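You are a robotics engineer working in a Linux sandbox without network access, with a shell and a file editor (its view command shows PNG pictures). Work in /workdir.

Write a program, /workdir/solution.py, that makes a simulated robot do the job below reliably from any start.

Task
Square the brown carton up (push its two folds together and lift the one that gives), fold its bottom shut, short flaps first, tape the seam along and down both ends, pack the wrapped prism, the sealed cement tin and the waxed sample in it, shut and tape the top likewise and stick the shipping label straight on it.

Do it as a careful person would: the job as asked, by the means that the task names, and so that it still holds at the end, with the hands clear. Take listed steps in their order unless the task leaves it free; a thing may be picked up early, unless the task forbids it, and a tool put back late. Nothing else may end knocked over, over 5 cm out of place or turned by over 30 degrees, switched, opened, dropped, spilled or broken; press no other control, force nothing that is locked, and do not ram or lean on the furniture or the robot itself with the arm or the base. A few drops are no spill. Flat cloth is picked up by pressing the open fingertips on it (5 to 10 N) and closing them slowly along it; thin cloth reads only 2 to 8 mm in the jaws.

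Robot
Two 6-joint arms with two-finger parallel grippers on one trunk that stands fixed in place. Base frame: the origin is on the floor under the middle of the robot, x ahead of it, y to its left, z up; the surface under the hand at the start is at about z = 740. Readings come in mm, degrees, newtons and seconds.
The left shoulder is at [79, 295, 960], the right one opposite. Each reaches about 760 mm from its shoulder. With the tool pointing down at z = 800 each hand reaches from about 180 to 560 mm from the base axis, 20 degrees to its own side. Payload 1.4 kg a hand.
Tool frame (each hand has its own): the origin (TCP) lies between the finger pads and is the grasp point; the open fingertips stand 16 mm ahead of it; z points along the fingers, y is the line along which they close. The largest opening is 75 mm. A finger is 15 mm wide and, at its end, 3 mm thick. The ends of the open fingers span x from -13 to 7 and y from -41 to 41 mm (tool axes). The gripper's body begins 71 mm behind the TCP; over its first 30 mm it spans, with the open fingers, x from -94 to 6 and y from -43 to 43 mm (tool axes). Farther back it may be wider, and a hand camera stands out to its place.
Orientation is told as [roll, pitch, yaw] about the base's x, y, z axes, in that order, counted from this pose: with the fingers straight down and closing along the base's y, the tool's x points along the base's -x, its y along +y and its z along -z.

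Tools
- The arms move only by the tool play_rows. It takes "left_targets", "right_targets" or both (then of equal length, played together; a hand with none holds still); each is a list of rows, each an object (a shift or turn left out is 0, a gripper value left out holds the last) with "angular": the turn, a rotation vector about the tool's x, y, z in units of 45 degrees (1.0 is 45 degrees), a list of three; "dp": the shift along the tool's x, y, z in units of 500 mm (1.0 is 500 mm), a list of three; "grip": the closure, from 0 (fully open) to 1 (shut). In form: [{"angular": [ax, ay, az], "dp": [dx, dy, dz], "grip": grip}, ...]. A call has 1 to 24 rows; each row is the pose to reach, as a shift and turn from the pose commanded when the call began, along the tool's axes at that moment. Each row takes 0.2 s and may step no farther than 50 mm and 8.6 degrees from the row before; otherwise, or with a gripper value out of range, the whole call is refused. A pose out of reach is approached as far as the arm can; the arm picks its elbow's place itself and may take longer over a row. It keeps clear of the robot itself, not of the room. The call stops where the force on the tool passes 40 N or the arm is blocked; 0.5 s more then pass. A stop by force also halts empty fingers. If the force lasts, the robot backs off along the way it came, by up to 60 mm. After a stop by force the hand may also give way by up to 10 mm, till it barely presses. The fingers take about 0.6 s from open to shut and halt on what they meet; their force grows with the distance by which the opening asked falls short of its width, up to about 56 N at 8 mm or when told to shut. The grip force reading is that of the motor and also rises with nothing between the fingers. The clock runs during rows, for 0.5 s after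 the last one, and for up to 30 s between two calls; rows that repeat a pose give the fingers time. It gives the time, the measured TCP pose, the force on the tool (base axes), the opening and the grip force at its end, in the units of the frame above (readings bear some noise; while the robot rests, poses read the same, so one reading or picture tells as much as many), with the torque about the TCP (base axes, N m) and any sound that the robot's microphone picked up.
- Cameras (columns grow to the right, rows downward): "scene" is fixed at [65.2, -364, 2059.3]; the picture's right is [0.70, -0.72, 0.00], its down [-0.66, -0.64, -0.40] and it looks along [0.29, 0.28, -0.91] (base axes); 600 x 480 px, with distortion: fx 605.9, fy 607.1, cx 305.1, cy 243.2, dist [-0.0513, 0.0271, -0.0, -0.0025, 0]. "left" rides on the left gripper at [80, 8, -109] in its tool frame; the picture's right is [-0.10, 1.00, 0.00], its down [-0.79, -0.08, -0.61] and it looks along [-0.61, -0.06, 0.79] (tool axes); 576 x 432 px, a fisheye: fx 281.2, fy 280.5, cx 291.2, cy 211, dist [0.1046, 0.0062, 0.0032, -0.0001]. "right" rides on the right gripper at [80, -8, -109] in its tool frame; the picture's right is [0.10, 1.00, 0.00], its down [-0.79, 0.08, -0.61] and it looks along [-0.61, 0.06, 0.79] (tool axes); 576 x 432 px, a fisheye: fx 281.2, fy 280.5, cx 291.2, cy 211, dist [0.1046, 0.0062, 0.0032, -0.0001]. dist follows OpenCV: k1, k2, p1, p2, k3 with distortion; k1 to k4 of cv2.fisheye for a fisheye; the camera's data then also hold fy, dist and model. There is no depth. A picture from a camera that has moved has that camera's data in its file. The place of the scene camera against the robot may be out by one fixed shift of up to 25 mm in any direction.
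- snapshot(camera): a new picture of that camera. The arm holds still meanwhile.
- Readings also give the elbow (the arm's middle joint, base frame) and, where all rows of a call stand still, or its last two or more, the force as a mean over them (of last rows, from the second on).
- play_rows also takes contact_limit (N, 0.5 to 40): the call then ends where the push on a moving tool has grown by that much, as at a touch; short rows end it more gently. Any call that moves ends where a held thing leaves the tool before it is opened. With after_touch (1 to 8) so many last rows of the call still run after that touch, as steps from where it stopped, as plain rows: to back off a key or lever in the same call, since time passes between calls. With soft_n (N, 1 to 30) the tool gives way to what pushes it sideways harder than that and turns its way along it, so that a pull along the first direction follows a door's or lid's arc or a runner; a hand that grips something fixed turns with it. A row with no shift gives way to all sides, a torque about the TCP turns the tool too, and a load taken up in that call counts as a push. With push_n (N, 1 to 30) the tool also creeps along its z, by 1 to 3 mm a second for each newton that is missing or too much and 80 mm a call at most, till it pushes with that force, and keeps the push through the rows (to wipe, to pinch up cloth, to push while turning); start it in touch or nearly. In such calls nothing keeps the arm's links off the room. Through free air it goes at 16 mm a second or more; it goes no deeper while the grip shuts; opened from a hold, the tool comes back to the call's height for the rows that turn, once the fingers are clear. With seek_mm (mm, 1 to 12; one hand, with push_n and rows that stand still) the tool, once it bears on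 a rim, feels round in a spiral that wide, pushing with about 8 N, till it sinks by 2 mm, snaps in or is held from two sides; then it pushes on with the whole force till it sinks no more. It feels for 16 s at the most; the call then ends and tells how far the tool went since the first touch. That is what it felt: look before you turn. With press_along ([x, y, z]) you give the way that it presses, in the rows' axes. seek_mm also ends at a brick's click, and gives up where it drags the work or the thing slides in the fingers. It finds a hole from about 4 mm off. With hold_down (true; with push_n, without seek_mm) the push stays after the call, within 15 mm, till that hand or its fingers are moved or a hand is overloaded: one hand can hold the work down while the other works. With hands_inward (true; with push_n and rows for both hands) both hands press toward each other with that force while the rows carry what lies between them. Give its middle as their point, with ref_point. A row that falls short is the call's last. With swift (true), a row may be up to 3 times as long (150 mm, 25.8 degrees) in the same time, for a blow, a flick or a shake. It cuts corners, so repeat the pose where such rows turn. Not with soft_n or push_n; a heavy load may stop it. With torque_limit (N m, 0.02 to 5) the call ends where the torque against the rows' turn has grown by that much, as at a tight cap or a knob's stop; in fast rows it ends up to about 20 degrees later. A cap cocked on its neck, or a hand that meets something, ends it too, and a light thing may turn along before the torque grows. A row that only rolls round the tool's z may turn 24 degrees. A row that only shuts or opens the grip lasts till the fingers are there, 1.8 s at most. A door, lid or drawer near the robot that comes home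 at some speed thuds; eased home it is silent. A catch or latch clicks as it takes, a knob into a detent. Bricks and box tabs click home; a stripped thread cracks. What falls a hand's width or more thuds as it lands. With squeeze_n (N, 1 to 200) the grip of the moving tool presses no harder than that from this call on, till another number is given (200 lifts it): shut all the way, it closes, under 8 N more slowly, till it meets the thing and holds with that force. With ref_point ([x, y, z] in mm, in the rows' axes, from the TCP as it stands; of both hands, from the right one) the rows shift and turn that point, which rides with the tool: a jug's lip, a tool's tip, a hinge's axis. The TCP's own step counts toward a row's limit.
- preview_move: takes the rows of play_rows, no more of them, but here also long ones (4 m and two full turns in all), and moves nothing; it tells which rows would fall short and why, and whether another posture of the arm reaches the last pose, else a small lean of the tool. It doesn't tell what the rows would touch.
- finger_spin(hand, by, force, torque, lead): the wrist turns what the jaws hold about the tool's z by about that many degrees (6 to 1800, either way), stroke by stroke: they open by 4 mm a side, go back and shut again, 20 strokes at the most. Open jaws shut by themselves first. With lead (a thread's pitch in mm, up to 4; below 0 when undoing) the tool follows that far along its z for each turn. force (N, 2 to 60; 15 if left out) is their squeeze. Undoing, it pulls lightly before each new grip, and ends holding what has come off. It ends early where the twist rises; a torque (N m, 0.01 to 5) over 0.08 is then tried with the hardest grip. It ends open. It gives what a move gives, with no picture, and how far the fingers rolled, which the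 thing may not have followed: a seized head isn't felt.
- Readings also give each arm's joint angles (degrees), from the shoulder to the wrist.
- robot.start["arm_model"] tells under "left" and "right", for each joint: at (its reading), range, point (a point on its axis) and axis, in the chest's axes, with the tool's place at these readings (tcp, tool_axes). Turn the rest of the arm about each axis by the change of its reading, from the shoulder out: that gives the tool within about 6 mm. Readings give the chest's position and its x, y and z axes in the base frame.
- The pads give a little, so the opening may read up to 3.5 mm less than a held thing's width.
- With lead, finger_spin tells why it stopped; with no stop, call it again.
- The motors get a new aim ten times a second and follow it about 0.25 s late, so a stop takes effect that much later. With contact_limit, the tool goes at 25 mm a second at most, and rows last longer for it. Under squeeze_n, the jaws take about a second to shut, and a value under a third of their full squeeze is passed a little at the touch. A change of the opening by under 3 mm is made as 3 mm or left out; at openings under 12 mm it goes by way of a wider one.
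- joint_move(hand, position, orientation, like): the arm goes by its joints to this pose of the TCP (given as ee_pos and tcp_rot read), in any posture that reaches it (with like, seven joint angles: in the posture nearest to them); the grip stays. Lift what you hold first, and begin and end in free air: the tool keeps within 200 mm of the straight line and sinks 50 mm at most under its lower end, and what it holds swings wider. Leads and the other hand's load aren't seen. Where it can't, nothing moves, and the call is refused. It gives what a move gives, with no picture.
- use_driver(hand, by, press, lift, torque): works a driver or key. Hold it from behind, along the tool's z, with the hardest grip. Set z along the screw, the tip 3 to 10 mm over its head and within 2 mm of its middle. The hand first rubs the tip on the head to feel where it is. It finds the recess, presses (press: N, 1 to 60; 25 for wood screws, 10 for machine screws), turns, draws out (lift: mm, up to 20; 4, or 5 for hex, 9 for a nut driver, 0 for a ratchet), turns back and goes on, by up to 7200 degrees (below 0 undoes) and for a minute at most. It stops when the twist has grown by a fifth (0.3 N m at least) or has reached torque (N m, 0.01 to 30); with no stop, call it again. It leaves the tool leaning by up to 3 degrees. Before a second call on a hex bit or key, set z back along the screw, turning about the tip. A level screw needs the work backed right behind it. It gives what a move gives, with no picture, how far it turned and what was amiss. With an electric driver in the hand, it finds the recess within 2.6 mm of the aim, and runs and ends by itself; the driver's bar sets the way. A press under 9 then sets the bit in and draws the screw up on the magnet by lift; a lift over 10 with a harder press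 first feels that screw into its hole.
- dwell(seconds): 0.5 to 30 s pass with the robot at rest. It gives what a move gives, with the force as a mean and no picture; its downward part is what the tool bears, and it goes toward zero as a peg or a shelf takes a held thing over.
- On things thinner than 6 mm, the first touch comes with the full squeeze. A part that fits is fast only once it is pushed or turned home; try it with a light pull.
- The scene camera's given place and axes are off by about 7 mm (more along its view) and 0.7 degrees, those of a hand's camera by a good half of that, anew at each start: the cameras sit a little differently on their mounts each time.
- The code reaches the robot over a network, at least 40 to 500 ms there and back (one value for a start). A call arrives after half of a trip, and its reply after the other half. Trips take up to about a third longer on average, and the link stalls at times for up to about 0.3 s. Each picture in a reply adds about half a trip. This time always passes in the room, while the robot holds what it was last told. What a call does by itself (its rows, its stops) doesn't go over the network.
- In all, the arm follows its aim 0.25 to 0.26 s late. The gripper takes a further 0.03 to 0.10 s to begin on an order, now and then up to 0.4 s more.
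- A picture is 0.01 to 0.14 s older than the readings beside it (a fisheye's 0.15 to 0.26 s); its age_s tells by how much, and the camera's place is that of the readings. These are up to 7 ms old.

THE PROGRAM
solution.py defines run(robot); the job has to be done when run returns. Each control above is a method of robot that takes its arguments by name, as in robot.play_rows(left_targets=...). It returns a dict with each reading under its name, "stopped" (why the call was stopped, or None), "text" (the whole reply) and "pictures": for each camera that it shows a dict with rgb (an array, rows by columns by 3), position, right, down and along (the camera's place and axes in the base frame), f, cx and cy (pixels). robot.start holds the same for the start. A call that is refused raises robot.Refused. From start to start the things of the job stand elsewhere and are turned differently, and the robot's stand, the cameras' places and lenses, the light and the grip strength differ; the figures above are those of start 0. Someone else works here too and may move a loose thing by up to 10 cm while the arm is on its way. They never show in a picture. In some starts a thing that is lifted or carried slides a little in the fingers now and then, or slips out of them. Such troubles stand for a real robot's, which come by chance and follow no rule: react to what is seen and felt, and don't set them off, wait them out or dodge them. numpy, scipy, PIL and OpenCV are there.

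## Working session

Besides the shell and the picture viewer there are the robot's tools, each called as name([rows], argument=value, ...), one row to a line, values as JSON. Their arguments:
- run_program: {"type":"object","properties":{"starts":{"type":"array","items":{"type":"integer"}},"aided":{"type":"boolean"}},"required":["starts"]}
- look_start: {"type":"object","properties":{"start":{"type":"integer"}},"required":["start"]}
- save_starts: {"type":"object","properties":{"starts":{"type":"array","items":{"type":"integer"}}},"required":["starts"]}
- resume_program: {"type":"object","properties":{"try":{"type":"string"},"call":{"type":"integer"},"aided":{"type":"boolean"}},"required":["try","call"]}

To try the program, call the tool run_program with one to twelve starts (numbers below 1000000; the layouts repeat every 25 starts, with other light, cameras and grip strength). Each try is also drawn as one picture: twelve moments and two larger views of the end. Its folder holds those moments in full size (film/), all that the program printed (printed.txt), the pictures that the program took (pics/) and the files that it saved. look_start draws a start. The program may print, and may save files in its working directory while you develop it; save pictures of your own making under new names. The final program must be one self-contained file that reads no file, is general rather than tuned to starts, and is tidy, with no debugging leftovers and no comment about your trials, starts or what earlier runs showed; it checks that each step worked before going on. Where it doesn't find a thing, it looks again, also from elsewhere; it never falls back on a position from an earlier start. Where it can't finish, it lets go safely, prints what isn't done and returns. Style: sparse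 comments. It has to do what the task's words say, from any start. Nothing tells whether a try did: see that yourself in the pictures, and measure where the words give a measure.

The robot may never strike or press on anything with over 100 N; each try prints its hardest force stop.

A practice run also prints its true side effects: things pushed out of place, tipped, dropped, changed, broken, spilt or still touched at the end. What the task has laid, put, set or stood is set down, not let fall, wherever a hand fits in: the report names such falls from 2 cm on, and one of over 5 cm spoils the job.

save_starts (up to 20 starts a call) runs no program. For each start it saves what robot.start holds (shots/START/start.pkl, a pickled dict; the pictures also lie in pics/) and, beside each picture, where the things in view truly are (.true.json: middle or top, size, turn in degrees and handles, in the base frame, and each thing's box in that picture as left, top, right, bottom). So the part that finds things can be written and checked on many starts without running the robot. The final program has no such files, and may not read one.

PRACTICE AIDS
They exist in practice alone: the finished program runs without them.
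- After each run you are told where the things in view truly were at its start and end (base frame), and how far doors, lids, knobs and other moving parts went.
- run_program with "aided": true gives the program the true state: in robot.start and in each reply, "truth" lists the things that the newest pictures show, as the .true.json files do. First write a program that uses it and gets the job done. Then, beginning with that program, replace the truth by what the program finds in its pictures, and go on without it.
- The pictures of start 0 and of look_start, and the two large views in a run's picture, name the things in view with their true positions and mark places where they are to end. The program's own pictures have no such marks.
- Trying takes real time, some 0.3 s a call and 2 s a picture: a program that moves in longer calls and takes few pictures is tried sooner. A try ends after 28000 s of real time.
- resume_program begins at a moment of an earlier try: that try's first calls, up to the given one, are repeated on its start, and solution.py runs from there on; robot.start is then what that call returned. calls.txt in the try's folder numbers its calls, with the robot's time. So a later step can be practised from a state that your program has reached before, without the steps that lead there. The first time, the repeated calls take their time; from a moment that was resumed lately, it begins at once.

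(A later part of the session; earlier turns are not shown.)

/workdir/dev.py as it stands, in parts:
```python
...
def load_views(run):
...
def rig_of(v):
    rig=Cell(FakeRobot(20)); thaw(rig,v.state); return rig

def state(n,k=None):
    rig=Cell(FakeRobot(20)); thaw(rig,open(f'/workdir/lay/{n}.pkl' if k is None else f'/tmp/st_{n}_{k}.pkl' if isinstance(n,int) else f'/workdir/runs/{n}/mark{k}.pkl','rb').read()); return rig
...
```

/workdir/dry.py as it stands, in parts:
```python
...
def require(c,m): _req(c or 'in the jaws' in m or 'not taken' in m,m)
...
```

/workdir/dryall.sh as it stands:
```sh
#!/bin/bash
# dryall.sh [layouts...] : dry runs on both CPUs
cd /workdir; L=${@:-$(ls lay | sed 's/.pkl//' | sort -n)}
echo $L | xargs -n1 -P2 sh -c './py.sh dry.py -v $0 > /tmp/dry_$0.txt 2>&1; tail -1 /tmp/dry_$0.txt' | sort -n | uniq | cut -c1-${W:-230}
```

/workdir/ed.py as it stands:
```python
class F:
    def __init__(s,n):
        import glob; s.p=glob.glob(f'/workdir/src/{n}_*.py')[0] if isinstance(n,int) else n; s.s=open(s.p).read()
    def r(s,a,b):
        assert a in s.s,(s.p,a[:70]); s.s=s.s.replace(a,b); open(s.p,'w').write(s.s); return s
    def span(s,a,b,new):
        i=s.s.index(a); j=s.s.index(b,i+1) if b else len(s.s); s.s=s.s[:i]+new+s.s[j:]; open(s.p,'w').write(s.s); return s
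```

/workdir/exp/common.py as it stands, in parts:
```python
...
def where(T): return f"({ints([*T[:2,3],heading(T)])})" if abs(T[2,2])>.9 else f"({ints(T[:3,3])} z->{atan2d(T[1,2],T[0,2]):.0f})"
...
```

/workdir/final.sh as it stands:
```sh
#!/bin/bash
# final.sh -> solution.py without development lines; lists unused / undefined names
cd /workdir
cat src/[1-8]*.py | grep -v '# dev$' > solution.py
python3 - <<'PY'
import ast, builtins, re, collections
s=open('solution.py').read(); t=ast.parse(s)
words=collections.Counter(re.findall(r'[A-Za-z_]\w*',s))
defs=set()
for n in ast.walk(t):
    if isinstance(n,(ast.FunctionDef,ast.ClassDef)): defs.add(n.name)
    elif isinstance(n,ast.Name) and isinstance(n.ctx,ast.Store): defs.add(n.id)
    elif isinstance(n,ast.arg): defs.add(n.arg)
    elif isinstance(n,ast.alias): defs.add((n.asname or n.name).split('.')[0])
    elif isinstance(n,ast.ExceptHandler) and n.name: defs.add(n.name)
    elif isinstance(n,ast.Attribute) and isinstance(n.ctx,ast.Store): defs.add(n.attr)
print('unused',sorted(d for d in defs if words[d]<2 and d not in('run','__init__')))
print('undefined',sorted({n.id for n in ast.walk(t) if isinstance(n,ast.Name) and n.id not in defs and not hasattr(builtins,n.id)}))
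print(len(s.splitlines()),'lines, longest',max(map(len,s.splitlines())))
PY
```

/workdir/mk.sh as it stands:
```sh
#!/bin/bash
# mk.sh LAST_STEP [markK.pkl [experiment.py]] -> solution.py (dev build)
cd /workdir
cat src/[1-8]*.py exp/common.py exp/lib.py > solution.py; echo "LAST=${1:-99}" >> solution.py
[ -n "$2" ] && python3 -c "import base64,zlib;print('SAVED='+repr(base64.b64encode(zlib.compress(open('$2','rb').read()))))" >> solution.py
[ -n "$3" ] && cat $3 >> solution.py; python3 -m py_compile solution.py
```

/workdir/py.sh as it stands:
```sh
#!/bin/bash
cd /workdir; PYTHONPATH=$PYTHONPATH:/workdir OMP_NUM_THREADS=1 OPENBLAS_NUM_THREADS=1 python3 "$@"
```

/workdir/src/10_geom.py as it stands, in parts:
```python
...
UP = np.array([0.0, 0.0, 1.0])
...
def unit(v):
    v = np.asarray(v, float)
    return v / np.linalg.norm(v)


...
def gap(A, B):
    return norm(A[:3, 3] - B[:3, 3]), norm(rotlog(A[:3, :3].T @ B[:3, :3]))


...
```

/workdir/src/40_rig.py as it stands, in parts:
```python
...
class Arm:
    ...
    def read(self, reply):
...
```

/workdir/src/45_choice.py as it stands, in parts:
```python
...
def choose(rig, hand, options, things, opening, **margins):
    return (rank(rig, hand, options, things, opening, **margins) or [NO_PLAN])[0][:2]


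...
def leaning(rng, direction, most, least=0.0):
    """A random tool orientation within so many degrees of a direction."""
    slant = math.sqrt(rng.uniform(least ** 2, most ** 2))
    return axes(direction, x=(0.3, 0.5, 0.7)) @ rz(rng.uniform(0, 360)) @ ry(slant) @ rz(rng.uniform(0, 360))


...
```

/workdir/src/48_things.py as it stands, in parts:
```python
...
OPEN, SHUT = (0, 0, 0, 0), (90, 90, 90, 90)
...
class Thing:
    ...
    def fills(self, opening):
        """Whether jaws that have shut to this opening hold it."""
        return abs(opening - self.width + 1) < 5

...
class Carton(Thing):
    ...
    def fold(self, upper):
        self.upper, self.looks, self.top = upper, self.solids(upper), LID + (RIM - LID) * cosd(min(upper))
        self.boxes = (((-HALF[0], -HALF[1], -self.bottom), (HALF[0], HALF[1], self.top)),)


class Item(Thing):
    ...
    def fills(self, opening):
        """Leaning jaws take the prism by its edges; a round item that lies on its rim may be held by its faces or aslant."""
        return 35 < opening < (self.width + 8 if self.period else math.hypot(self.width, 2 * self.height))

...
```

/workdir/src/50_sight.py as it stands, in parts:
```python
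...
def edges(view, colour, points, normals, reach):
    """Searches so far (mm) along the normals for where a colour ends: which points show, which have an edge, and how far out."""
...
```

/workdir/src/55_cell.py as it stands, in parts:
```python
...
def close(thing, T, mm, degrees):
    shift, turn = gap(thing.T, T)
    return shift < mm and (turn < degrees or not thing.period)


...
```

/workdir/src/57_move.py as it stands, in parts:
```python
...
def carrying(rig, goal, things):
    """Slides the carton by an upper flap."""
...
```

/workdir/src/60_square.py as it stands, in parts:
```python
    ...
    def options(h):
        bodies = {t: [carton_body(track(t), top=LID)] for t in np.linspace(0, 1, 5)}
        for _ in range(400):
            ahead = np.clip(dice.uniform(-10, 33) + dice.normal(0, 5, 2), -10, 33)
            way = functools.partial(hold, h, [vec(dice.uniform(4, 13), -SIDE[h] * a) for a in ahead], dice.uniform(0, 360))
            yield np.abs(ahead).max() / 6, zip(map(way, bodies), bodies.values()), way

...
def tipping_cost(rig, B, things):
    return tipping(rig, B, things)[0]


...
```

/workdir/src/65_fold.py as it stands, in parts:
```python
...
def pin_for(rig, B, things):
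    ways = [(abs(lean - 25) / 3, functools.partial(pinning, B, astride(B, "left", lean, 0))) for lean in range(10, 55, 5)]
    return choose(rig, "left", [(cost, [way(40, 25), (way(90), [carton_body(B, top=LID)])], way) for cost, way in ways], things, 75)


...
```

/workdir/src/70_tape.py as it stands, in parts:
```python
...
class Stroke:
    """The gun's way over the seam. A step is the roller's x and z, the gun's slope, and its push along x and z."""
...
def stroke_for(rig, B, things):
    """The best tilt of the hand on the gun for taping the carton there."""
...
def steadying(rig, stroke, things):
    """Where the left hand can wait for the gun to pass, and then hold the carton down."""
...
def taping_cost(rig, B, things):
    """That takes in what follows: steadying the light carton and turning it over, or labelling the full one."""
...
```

View /workdir/v/a.png

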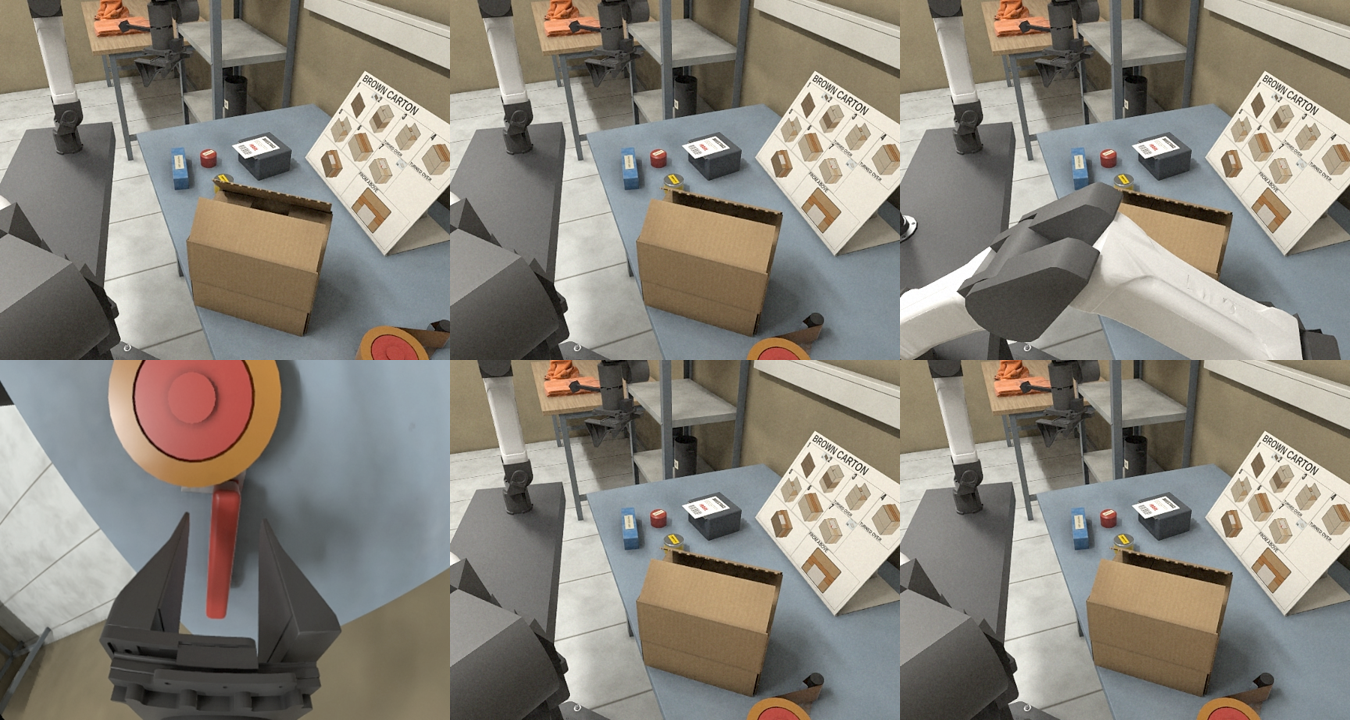

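```bash
cd /workdir; ./mk.sh 5; grep -n "\.upper\b\|\.upper\[\|\.fold(" src/*.py | cut -c5-190; for r in runs/1{2[6-8],34,36,38,41}_*; do grep -h "^== 5\|^== 12" $r/log.txt | sed 's/.*th [0-9]* //' | awk -F'[ /]' 'NR==1{printf "%s,%s ",$3,$4} NR==2{printf "%s,%s | ",$7,$8}'; done
```

```text
48_things.py:124:        self.fold(OPEN)
48_things.py:134:        self.upper, self.looks, self.top = upper, self.solids(upper), LID + (RIM - LID) * cosd(min(upper))
55_cell.py:132:        if abs(wrap(heading(carton.T) + 80)) > 90 if carton.T[2, 2] > 0.9 else carton.T[0, 2] > 0 and carton.upper == carton.lower:
57_move.py:319:    rest = [[carton_body(T, carton.bottom, HEIGHT / 2)] + [p for k, p in enumerate(flap_plates(T, 1, carton.upper, 30)) if k != side] for T in track]
57_move.py:321:        grasp = pinch(pose(), side, along, slant, flip, carton.upper[side])
57_move.py:322:        if room(moved(grasp, PALM), [flap_plates(pose(), 1, carton.upper)[side]]) < 8:
57_move.py:341:    options = [(cost, [poses[0][0] @ pose((0, 0, -45))] + poses, grasp) for side in range(2 * (carton.upper != OPEN), 4)
65_fold.py:75:    if carton.lower == carton.upper == OPEN:
65_fold.py:84:    carton.fold((80, 80) + carton.upper[2:])
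65_fold.py:95:    for side, angle in enumerate(carton.upper):
65_fold.py:145:    rest = reached = carton.upper[side]
65_fold.py:153:    carton.fold(carton.upper[:side] + (round(stays),) + carton.upper[side + 1:])
65_fold.py:163:    if 0 < carton.upper[2] < 20:
65_fold.py:166:    if carton.upper[2] < 40:
65_fold.py:177:    if carton.upper[3] < 40:
65_fold.py:180:    carton.fold(tuple(angle * (side not in standing) for side, angle in enumerate(carton.upper)))
65_fold.py:208:    first = rig.carton.upper[2] - 5
70_tape.py:194:    position(rig, taping_cost, taping_place(carton), dragging if carton.upper == SHUT else carrying, 70)
70_tape.py:238:    rig.carton.fold(SHUT)
-,- -,- | 45,- 45,44 | 44,43 44,44 | 45,42 45,44 | 45,42 45,44 | 45,- 44,- | 45,- 44,44 | 45,42 44,44 | 44,42 44,44 | 45,41 45,44 | 45,- 45,44 | 30,42 45,44 | -,- 45,- | 44,43 44,43 | 45,- 45,- | 45,43 45,44 | -,- -,- | 44,44 44,44 | 45,41 45,- | 44,44 44,41 44,- | 45,- 45,- | 44,- 44,- | 45,41 45,- | 45,- 45,- | 45,44 46,- | 44,44 44,44 | 44,41 44,44 | 44,43 44,- | 44,43 45,44 | 45,- 45,45 | 45,44 45,- | 45,- 45,44 | 
```

run_program(starts=[142], aided=true)

```text
start 142: the program ran to its end; ended at 867 s after 370 calls; force stops 0; side effects: none; picture: runs/147_start142/film.png
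truly, at the start (base frame, mm): wrapped prism middle [342.0, 297.0, 760.0], turned -92.0 degrees; brown carton inside top [418.0, 16.0, 818.0], turned -86.0 degrees; sealed cement tin middle [452.0, 189.0, 760.0], turned -76.0 degrees; waxed sample middle [432.0, 328.0, 760.0], turned 29.0 degrees; shipping label middle [562.0, 278.0, 815.0], turned -74.0 degrees; brown carton front bottom flap middle [374.0, 14.0, 742.0], turned to 0.0 degrees (shut 90.0, open 0.0); brown carton left bottom flap middle [375.0, 49.0, 748.0], turned to 0.0 degrees (shut 90.0, open 0.0); brown carton back bottom flap middle [383.0, -136.0, 751.0], turned to 0.0 degrees (shut 90.0, open 0.0); brown carton right bottom flap middle [389.0, -171.0, 744.0], turned to -0.0 degrees (shut 90.0, open 0.0); brown carton left wall middle [460.0, 54.0, 748.0], turned to 2.0 degrees (shut 90.0, open 0.0); brown carton back wall middle [472.0, -130.0, 751.0], turned to 178.0 degrees (shut 90.0, open 0.0); brown carton right wall middle [474.0, -166.0, 744.0], turned to 2.0 degrees (shut 90.0, open 0.0); brown carton left top flap middle [545.0, 59.0, 748.0], turned to 0.0 degrees (shut 90.0, open 0.0); label feeder middle [587.0, 285.0, 777.0], turned -74.0 degrees; brown carton front top flap middle [551.0, 25.0, 742.0], turned to 0.0 degrees (shut 90.0, open 0.0); brown carton back top flap middle [560.0, -125.0, 751.0], turned to 0.0 degrees (shut 90.0, open 0.0)
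truly, at the end (base frame, mm): brown carton middle [417.0, -214.0, 866.0], turned -31.0 degrees; wrapped prism middle [342.0, 297.0, 760.0], turned -92.0 degrees; sealed cement tin middle [452.0, 189.0, 760.0], turned -76.0 degrees; waxed sample middle [432.0, 328.0, 760.0], turned 29.0 degrees; shipping label middle [562.0, 278.0, 815.0], turned -74.0 degrees; label feeder middle [587.0, 285.0, 777.0], turned -74.0 degrees; brown carton front bottom flap middle [432.0, -188.0, 940.0], turned to 52.6 degrees (shut 90.0, open 0.0); brown carton front top flap middle [417.0, -214.0, 778.0], turned to -0.2 degrees (shut 90.0, open 0.0)
truly, parts that move: brown carton front bottom flap turns from 90 (shut) to 0 (open) degrees: 0 at the start, -0.3 to 90.3 on the way, 52.6 at the end; brown carton left bottom flap turns from 90 (shut) to 0 (open) degrees: 0 at the start, -0.4 to 136.9 on the way, 87.6 at the end; brown carton back bottom flap turns from 90 (shut) to 0 (open) degrees: 0 at the start, -1.4 to 90.2 on the way, 52.6 at the end; brown carton right bottom flap turns from 90 (shut) to 0 (open) degrees: -0 at the start, -0 to 140.3 on the way, 87.6 at the end; brown carton left wall turns from 90 (shut) to 0 (open) degrees: 2 at the start, 2 to 135 on the way, 89.3 at the end; brown carton back wall turns from 90 (shut) to 0 (open) degrees: 178 at the start, 45 to 178 on the way, 90.7 at the end; brown carton right wall turns from 90 (shut) to 0 (open) degrees: 2 at the start, 2 to 135 on the way, 89.3 at the end; brown carton left top flap turns from 90 (shut) to 0 (open) degrees: 0 at the start, 0 to 6.5 on the way, 1.1 at the end
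setback: stopped in row 16 (right hand): the held thing left the tool; the commanded pose is now the measured one
setback: the carton is out of reach
setback: the tape gun is not in the jaws
setback: the carton is out of reach
setback: the carton is out of reach
setback: the tape gun is not in the jaws
setback: the tape gun is not in the jaws
setback: the carton is out of reach
setback: the carton is out of reach
```

```bash
cd /workdir && sed -n '/^== 5/,$p' runs/147_start142/log.txt | grep -v "feeder\|sample\|cement\|prism\|leaflet" | cut -c1-150 | head -48; sed -n 138,158p src/65_fold.py; python3 - <<'E'
from PIL import Image
import glob
F=sorted(glob.glob('/workdir/runs/147_start142/pics/*.png'))
R=[f for f in F if 'right' in f]; S=[f for f in F if 'scene' in f]
own=[f for f in R if f.replace(f[-13:-10],'%03d'%(int(f[-13:-10])-1)).replace('right','scene') in S]
G=[S[-1],R[-1],own[-1]]; print(G)
M=Image.new('RGB',(1350,360))
for k,f in enumerate(G): M.paste(Image.open(f).convert('RGB').resize((450,360)),(k*450,0))
M.save('/workdir/v/a.png')
E
```

```text
== 5 taping the bottom #219 t491 cpu98 th 90 - - 44 -/- - 0 -
position taping_cost (457 -149 -30) here 22
gun (556 -468 43) 999 to (506 -484 53) 14
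    own 222 tape gun 0.86 (559 -468 44) err 2 -2 0 0
   took tape gun 21.9
    saw 230 tape gun 0.00 False err ?
    own 236 tape gun 0.79 (509 -485 54) err 0 -2 0 0
   took tape gun 21.9
   follow 0 -1 0 [0.  0.1 0. ]
   follow -2 -1 -4 [0.  0.3 0.4]
   follow -8 1 -11 [0.6 0.4 1.1]
   follow -10 2 -12 [1.4 0.3 1.9]
   follow -10 1 -18 [1.6 0.4 3.5]
   follow -9 0 -12 [1.8 0.4 3.6]
   follow -8 0 -6 [2.6 0.3 3. ]
   follow -10 -1 -8 [3.1 0.3 2.5]
   pin -1 -8 #255 th 89 off -1 2 0 rot 0 0 0 90 90 90 90/0 - -1 -
!! 256 ['stopped in row 16 (right hand): the held thing left the tool; the commanded pose is now the measured one']
TROUBLE 256 stopped in row 16 (right hand): the held thing left the tool; the commanded pose is now the measured one ['tape', 'run_seam', 'travel']
    saw 267 tape gun 0.00 False err ?
    saw 270 tape gun 0.00 False err ?
    saw 270 tape gun 0.00 False err ?
position taping_cost (457 -149 -31) here 999
   goal (438 -34 -22) 39
TROUBLE 273 the carton is out of reach ['tape', 'position', 'halfway']
    saw 280 tape gun 0.00 False err ?
position taping_cost (457 -149 -31) here 37
gun (631 -531 86) 999 to (490 -493 70) 42
    own 286 tape gun 0.88 (631 -532 86) err -2 -2 0 1
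   took tape gun 33.2
TROUBLE 289 the tape gun is not in the jaws ['tape', 'ready_gun', 'move_gun', 'take']
    saw 298 tape gun 0.00 False err ?
position taping_cost (457 -149 -31) here 999
   goal (445 -72 -27) 36
TROUBLE 301 the carton is out of reach ['tape', 'position', 'halfway']
    saw 308 tape gun 0.00 False err ?
position taping_cost (457 -149 -31) here 999
   goal (445 -54 -22) 37
TROUBLE 311 the carton is out of reach ['tape', 'position', 'halfway']
    saw 318 tape gun 0.00 False err ?
position taping_cost (457 -149 -31) here 29
gun (631 -529 84) 999 to (490 -493 70) 42
    own 324 tape gun 0.87 (631 -528 84) err -2 -1 0 1
   took tape gun 33.5
TROUBLE 327 the tape gun is not in the jaws ['tape', 'ready_gun', 'move_gun', 'take']
    saw 335 tape gun 0.00 False err ?
position taping_cost (457 -149 -31) here 20
gun (633 -523 86) 999 to (490 -493 70) 42
    def turn(start, end):
        angles = np.linspace(start, end, 2 + int(abs(end - start) / 4))[1:]
        shares = np.minimum(1, (angles - rest) / 14) if end > start else (angles - end) / 50
        wrenches = [np.r_[-UP * 4, B[:3, 0] * SIDES[side][1] * (0.41 - 0.25 * sind(a))] * k for a, k in zip(angles, shares)]
        rig.run({"left": [way(a) for a in angles]}, push={"left": wrenches})
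        trace(rig, f"turn {end} {ints(gap(left.now, left.goal))}")  # dev

    rest = reached = carton.upper[side]
    take_flap(rig, "left", way(rest))
    for angle in (30, 46, 62, 80):
        if angle > reached and left.miss < 22:
            turn(reached, angle)
            reached = angle
    free = left.miss < 22
    stays = max(rest, 0.67 * (reached - (12.8 if free else 25)))
    carton.fold(carton.upper[:side] + (round(stays),) + carton.upper[side + 1:])
    rig.call("dwell", seconds=4 if free else 0.5)
    turn(reached, stays)
    leave_flap(rig, "left")
    require(free, "a long flap is caught on something")

['/workdir/runs/147_start142/pics/388_scene.png', '/workdir/runs/147_start142/pics/387_right.png', '/workdir/runs/147_start142/pics/363_right.png']
```

View /workdir/v/a.png

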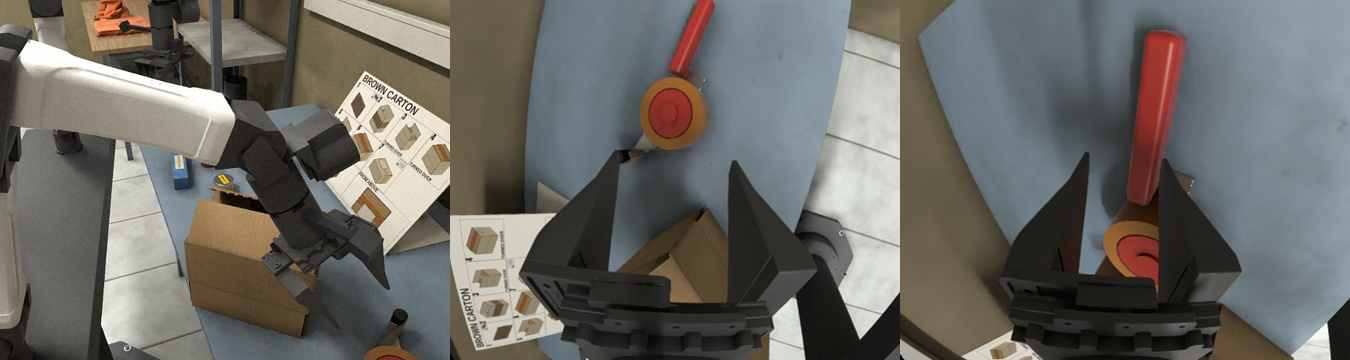

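```bash
cd /workdir
grep -n "opening" src/40_rig.py | cut -c1-170; sed -n '/^def steadying/,/^def /p;/^def gun_mover/,/^def return_gun/p' src/70_tape.py; sed -n '/^def choose/,$p' src/45_choice.py; cat > /tmp/a.py <<'E'
exec(open('/workdir/dev.py').read())
V=load_views('147_start142'); rig=rig_of(V[-1]); B=rig.carton.T; print(rig.carton.upper)
things = rig.things(rig.carton, rig.gun, *rig.items)
for s in range(8):
    rig.setbacks=s; cost, grasp = stroke_for(rig, B, things)
    print(s,[round(min(999,x)) for x in (cost,pin_for(rig,B,things)[0],steadying(rig, Stroke(rig, B, grasp), things)[0],tipping_cost(rig,B,things))],end='; ')
print(carrying(rig,B,things)[0])
E
./py.sh /tmp/a.py
```

```text
72:        self.opening = reply[h + "_opening"]
114:    def balls(self, q=None, opening=None):
116:        tool = np.vstack([hand_balls(self.hand, round(self.opening if opening is None else opening)), self.load])
121:    def bulk(self, q=None, opening=None):
124:        half = (self.opening if opening is None else opening) / 2
127:        rest = self.balls(q, opening)
157:        view.openings = {h: a.opening for h, a in self.arm.items()}  # dev
203:    def run(self, paths, opening=None, push=None, rest=1):
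217:            value = (opening or {}).get(h)
261:    def go(self, hand, *poses, mm=30.0, deg=5.0, opening=None, push=np.zeros(3), rest=1):
262:        self.run({hand: through([self.arm[hand].goal, *poses], mm, deg)}, {hand: opening}, {hand: push}, rest)
269:    def follow(self, paths, push, most, rows=3, opening=None):
273:            self.run({h: path[k:k + rows] for h, path in paths.items()}, {h: opening and opening[k:k + rows] for h in paths},
278:            if opening: log("   follow", ints((self.arm[h].now - self.arm[h].goal)[:3, 3] @ self.carton.T[:3, :3]), extra[h] @ self.carton.T[:3, :3])  # dev
294:    def grip(self, hand, opening):
295:        self.run({hand: [self.arm[hand].aim]}, {hand: opening}, rest=2)
297:    def plan(self, hand, end, things, margin=20.0, opening=None):
304:            balls = arm.balls(q, opening)
376:    def travel(self, hand, target, things, margin=20.0, opening=None, speed=1.0, rest=1):
379:        widest = max(arm.opening, opening or 0)
387:        self.run({hand: path[:-1]}, {hand: opening}, rest=rest)
def steadying(rig, stroke, things):
    """Where the left hand can wait for the gun to pass, and then hold the carton down."""
    S, left, dice = stroke.S, rig.arm["left"], rig.dice()
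    passing = stroke.bulk(*map(on_top, (-55, -10, 35)))
    ending = stroke.bulk(on_top(stroke.brink - 3), (END, CUT, 36), (END + 20, CUT, 60))
    body = [Box(S, (-HALF[0], -HALF[1], -200), (HALF[0], HALF[1], 0))]

    def options():
        for _ in range(150):
            R = leaning(dice, unit(S[:3, 1] * 0.4 - UP), 30)
            x, y = dice.uniform((max(-55, stroke.brink - 110), -60), (stroke.brink - 60, -25))
            T = tip_on(apply(S, (x, y, 0)), R, -UP)
            wait = shifted(T, UP * 25 + S[:3, 1] * (-105 - y))
            q, spare = left.solve(wait)
            if spare > 2 and rig.inland(apply(S, (x, y, 0))) > 20 and room(left.balls(q, 0), passing) > 20:
                yield 10 * (1 + R[2, 2]) - x / 15 - y / 8, [wait, (T, body)], (wait, T)
    return choose(rig, "left", options(), things + ending, 0, clear=30, least=12)


def taping_cost(rig, B, things):
def gun_mover(rig, goal):
    gun, things = rig.gun, rig.things(rig.gun, *rig.items)
    return min((hold_for(rig, h, gun, Gun.grasps(), gun.T, blend(gun.T, goal, 0.5), goal, things=things) + (h,) for h in HANDS),
               key=lambda plan: plan[0])


def free_gun(rig, *places):
    """Moves the items away from these places of the gun, and from where the jaws take its handle."""
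    balls = np.vstack([Gun.balls + (0, 0, 0, 8), (35, 0, 0, 48)])
    make_room(rig, [rig.carton.T], *[Balls(moved(T, balls)) for T in places])


def move_gun(rig, goal):
    """Slides the gun over the table, or carries it where something is in the way."""
    gun, (_, grasp, hand) = rig.gun, gun_mover(rig, goal)
    require(grasp is not None, "the tape gun is out of reach")
    free_gun(rig, gun.T, goal)
    apart = [min(gun.distance(blend(gun.T, goal, t), other) for other in rig.loose(gun)) for t in np.linspace(0, 1, 9)]
    take(rig, hand, gun, grasp)
    if min(apart) < min(5, apart[0] - 3):
        rig.go(hand, from_above(rig.arm[hand].goal)[0], mm=12)
        bring_over(rig, hand, goal)
    set_down(rig, hand, goal)
    rig.find(gun, [rig.look("scene"), rig.look(hand)])


def return_gun(rig):
def choose(rig, hand, options, things, opening, **margins):
    return (rank(rig, hand, options, things, opening, **margins) or [NO_PLAN])[0][:2]


def choose_pair(rig, options, things, openings=(0, 0)):
    """The best options for both hands at once: they have to keep clear of each other, too."""
    found, best = [], NO_PLAN
    for h, opening in zip(HANDS, openings):
        found.append([(cost, value, [rig.arm[h].bulk(q, opening) for q in joints])
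                      for cost, value, joints in rank(rig, h, options(h), things, opening, 8)])
        if not found[-1]:
            return best
    for a in found[0]:
        for b in found[1]:
            if a[0] + b[0] < best[0]:
                tight = min(room(one.balls, [other]) for one, other in zip(a[2], b[2]))
                cost = a[0] + b[0] + max(0, 25 - tight) ** 2 / 20
                if tight > 0 and cost < best[0]:
                    best = (cost, {"left": a[1], "right": b[1]})
    return best


def tip_on(point, R, toward, opening=0.0):
    """Pose whose fingertips' middle lies over `point`, their foremost corner in the plane there."""
    lead = np.abs(toward @ R[:, :2]) @ (8, opening / 2 + 3)
    return place(point - toward * lead, R, TIP)


def leaning(rng, direction, most, least=0.0):
    """A random tool orientation within so many degrees of a direction."""
    slant = math.sqrt(rng.uniform(least ** 2, most ** 2))
    return axes(direction, x=(0.3, 0.5, 0.7)) @ rz(rng.uniform(0, 360)) @ ry(slant) @ rz(rng.uniform(0, 360))


def search(rng, cost, start, spread, tries):
    """A random descent on cost(x), which gives (cost, value)."""
    x, best = np.array(start, float), cost(np.array(start, float))
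    for k in range(tries):
        y = x + rng.normal(0, spread) * (1 - 0.8 * k / tries) * (rng.random(len(x)) < 0.7)
        found = cost(y)
        if found[0] < best[0]:
            x, best = y, found
    return best
(80, 80, 45, 45)
0 [4, 7, 19, 8]; 1 [4, 7, 999, 9]; 2 [4, 7, 42, 10]; 3 [4, 7, 999, 9]; 4 [4, 7, 999, 9]; 5 [4, 7, 28, 10]; 6 [4, 7, 10, 9]; 7 [4, 7, 999, 9]; inf
```

```bash
cd /workdir && cat > /tmp/e.py <<'E'
from ed import F
F(70).r('''        for _ in range(150):
            R = leaning(dice, unit(S[:3, 1] * 0.4 - UP), 30)''','''        for _ in range(900):
            R = leaning(dice, unit(S[:3, 1] * 0.4 - UP), 30)''')
F(70).r('''    return choose(rig, "left", options(), things + ending, 0, clear=30, least=12)''','''    return choose(rig, "left", itertools.islice(options(), 60), things + ending, 0, clear=30, least=12)''')
F(57).r('''    for along, slant, flip in itertools.product((-50, 0, 50) if side > 1 else (0,), range(-60, 61, 15), (1, -1)):
''','''    spots = list(itertools.product((-50, 0, 50) if side > 1 else (0,), range(-60, 61, 15)))
    if carton.upper[side] > 20:
        spots += [(end * 100, end * slant) for end in (1, -1) for slant in range(45, 106, 10)]
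    for (along, slant), flip in itertools.product(spots, (1, -1)):
''')
F(48).r('''    @staticmethod
    def grasp(tilt):
        """The hold for taping''','''    def fills(self, opening):
        """Leaning jaws take the handle by its edges."""
        return 16 < opening < 38

    @staticmethod
    def grasp(tilt):
        """The hold for taping''')
F(48).r('''    def fills(self, opening):
        """Whether jaws that have shut to this opening hold it."""
        return abs(opening - self.width + 1) < 5

''','')
F(48).r('''"""Leaning jaws take the prism by its edges; a round item that lies on its rim may be held by its faces or aslant."""''','''"""Whether jaws shut to this opening hold it. They may take the prism by its edges, and a round item aslant."""''')
F(65).r('''    _, aside, above = (rig.arm["left"].now - pin(90))''','''    rig.carton.fold(rig.carton.upper[:2] + (springback(90),) * 2)
    _, aside, above = (rig.arm["left"].now - pin(90))''')
F(65).r('''    stays = max(rest, 0.67 * (reached - (12.8 if free else 25)))
    carton.fold(carton.upper[:side] + (round(stays),) + carton.upper[side + 1:])''','''    stays = max(rest, springback(reached if free else reached - 12))
    carton.fold(carton.upper[:side] + (stays,) + carton.upper[side + 1:])''')
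F(65).r('''def crease_for(''','''def springback(angle):
    """Where a long flap comes to rest after it has been held at this angle."""
    return round(0.67 * (angle - 12.8))


def crease_for(''')
F(55).r('''        self.table, self.guesses = None, []''','''        self.table, self.guesses, self.moves = None, [], []''')
F(55).r('''                if sure and not close(thing, T, 12 if thing is self.carton else 20, 7):
''','''                if sure and not close(thing, T, 12 if thing is self.carton else 20, 7) and not self.mistaken(thing, T):
                    self.moves.append((thing, thing.T, T))
''')
F(55).r('''    def follow_things(''','''    def mistaken(self, thing, T):
        """Whether this very move has been seen before, and a better look has shown that it had not happened."""
        return any(seen is thing and close(thing, before, 8, 4) and gap(T, after)[0] < 10 for seen, before, after in self.moves)

    def follow_things(''')
F(57).r('''        require(way[0] < math.inf, "the carton is out of reach")
        return way[1]''','''        require(min(way[0], here) < math.inf, "the carton is out of reach")
        return way[1]''')
F(57).r('''            log("   via", where(goal))  # dev
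''','''            if goal is None:
                return
            log("   via", where(goal))  # dev
''')
E
PYTHONPATH=. python3 /tmp/e.py; grep -n "fills(" src/*.py | cut -c1-120; cat > exp/flips.py <<'E'
exec(open('/workdir/dev.py').read())
def log(*a): pass
V=load_views('147_start142'); rig=rig_of(V[-1]); B=rig.carton.T
things = rig.things(rig.carton, rig.gun, *rig.items); t=time.time()
for s in range(8):
    rig.setbacks=s; print(round(min(999,taping_cost(rig,B,things))),end=' ')
print('t %.1f'%((time.time()-t)/8),'carry',carrying(rig,B,things)[0]); rig.carton.fold((80,80,52,52)); print(carrying(rig,B,things)[0])
out={}
for r in sorted(os.listdir('/workdir/runs')):
    if int(r.split('_')[0]) not in (128,136,138,141): continue
    for k,f in ((4,short_cost),(5,taping_cost),(6,tipping_cost),(11,short_cost),(12,taping_cost),(13,label_cost)):
        if not os.path.exists(f'/workdir/runs/{r}/mark{k}.pkl'): continue
        rig=state(r,k); B=rig.carton.T; things=rig.things(rig.carton,*rig.items); n=0
        if f is short_cost: rig.carton.fold(OPEN)
        for s in range(5):
            rig.setbacks=s+10; n+=f(rig,B,things)==math.inf
        out.setdefault(k,[]).append(str(n))
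        if f is taping_cost:
            rig.carton.fold((80,80,52,52)); out.setdefault(f'carry{k}',[]).append('%d '%min(99,carrying(rig,B,things)[0]))
for k,v in out.items(): print(k,''.join(v))
E
./py.sh exp/flips.py
```

```text
src/48_things.py:151:    def fills(self, opening):
src/48_things.py:175:    def fills(self, opening):
src/57_move.py:132:    require(thing.fills(arm.opening), f"the {thing.name} is not in the jaws")
19 21 21 24 22 19 20 18 t 0.5 carry 6.333333333333334
7.337976208647246
4 0000000000000000000
5 0000000000000000000
carry5 7 7 7 7 7 7 7 7 7 7 7 7 7 7 7 7 7 7 7 
6 0000000000000000000
11 000000000000000000
12 000000000000000000
carry12 7 8 7 7 7 7 7 8 7 8 8 8 7 7 7 7 8 8 
13 000000000000000000
```

```bash
cd /workdir && timeout 550 ./dryall.sh 3 17 2>&1 | tail -4 | cut -c1-200; ./final.sh; cp solution.py final_candidate_6.py
```

```text
3 S (409 -56 -98)15 (411 -16 -88)4 (442 -156 -30)29 G S (409 47 -104)43 (413 43 -105)2 (524 -152 -76)20 (536 -185 -75)11 110s 866s
17 (418 -52 -84)11 (416 -30 -88)4 (475 -159 -34)30 G (392 1 -96)45 (391 4 -95)4 (525 -137 -81)29 (541 -187 -79)13 140s 829s
unused []
undefined []
2971 lines, longest 152
```

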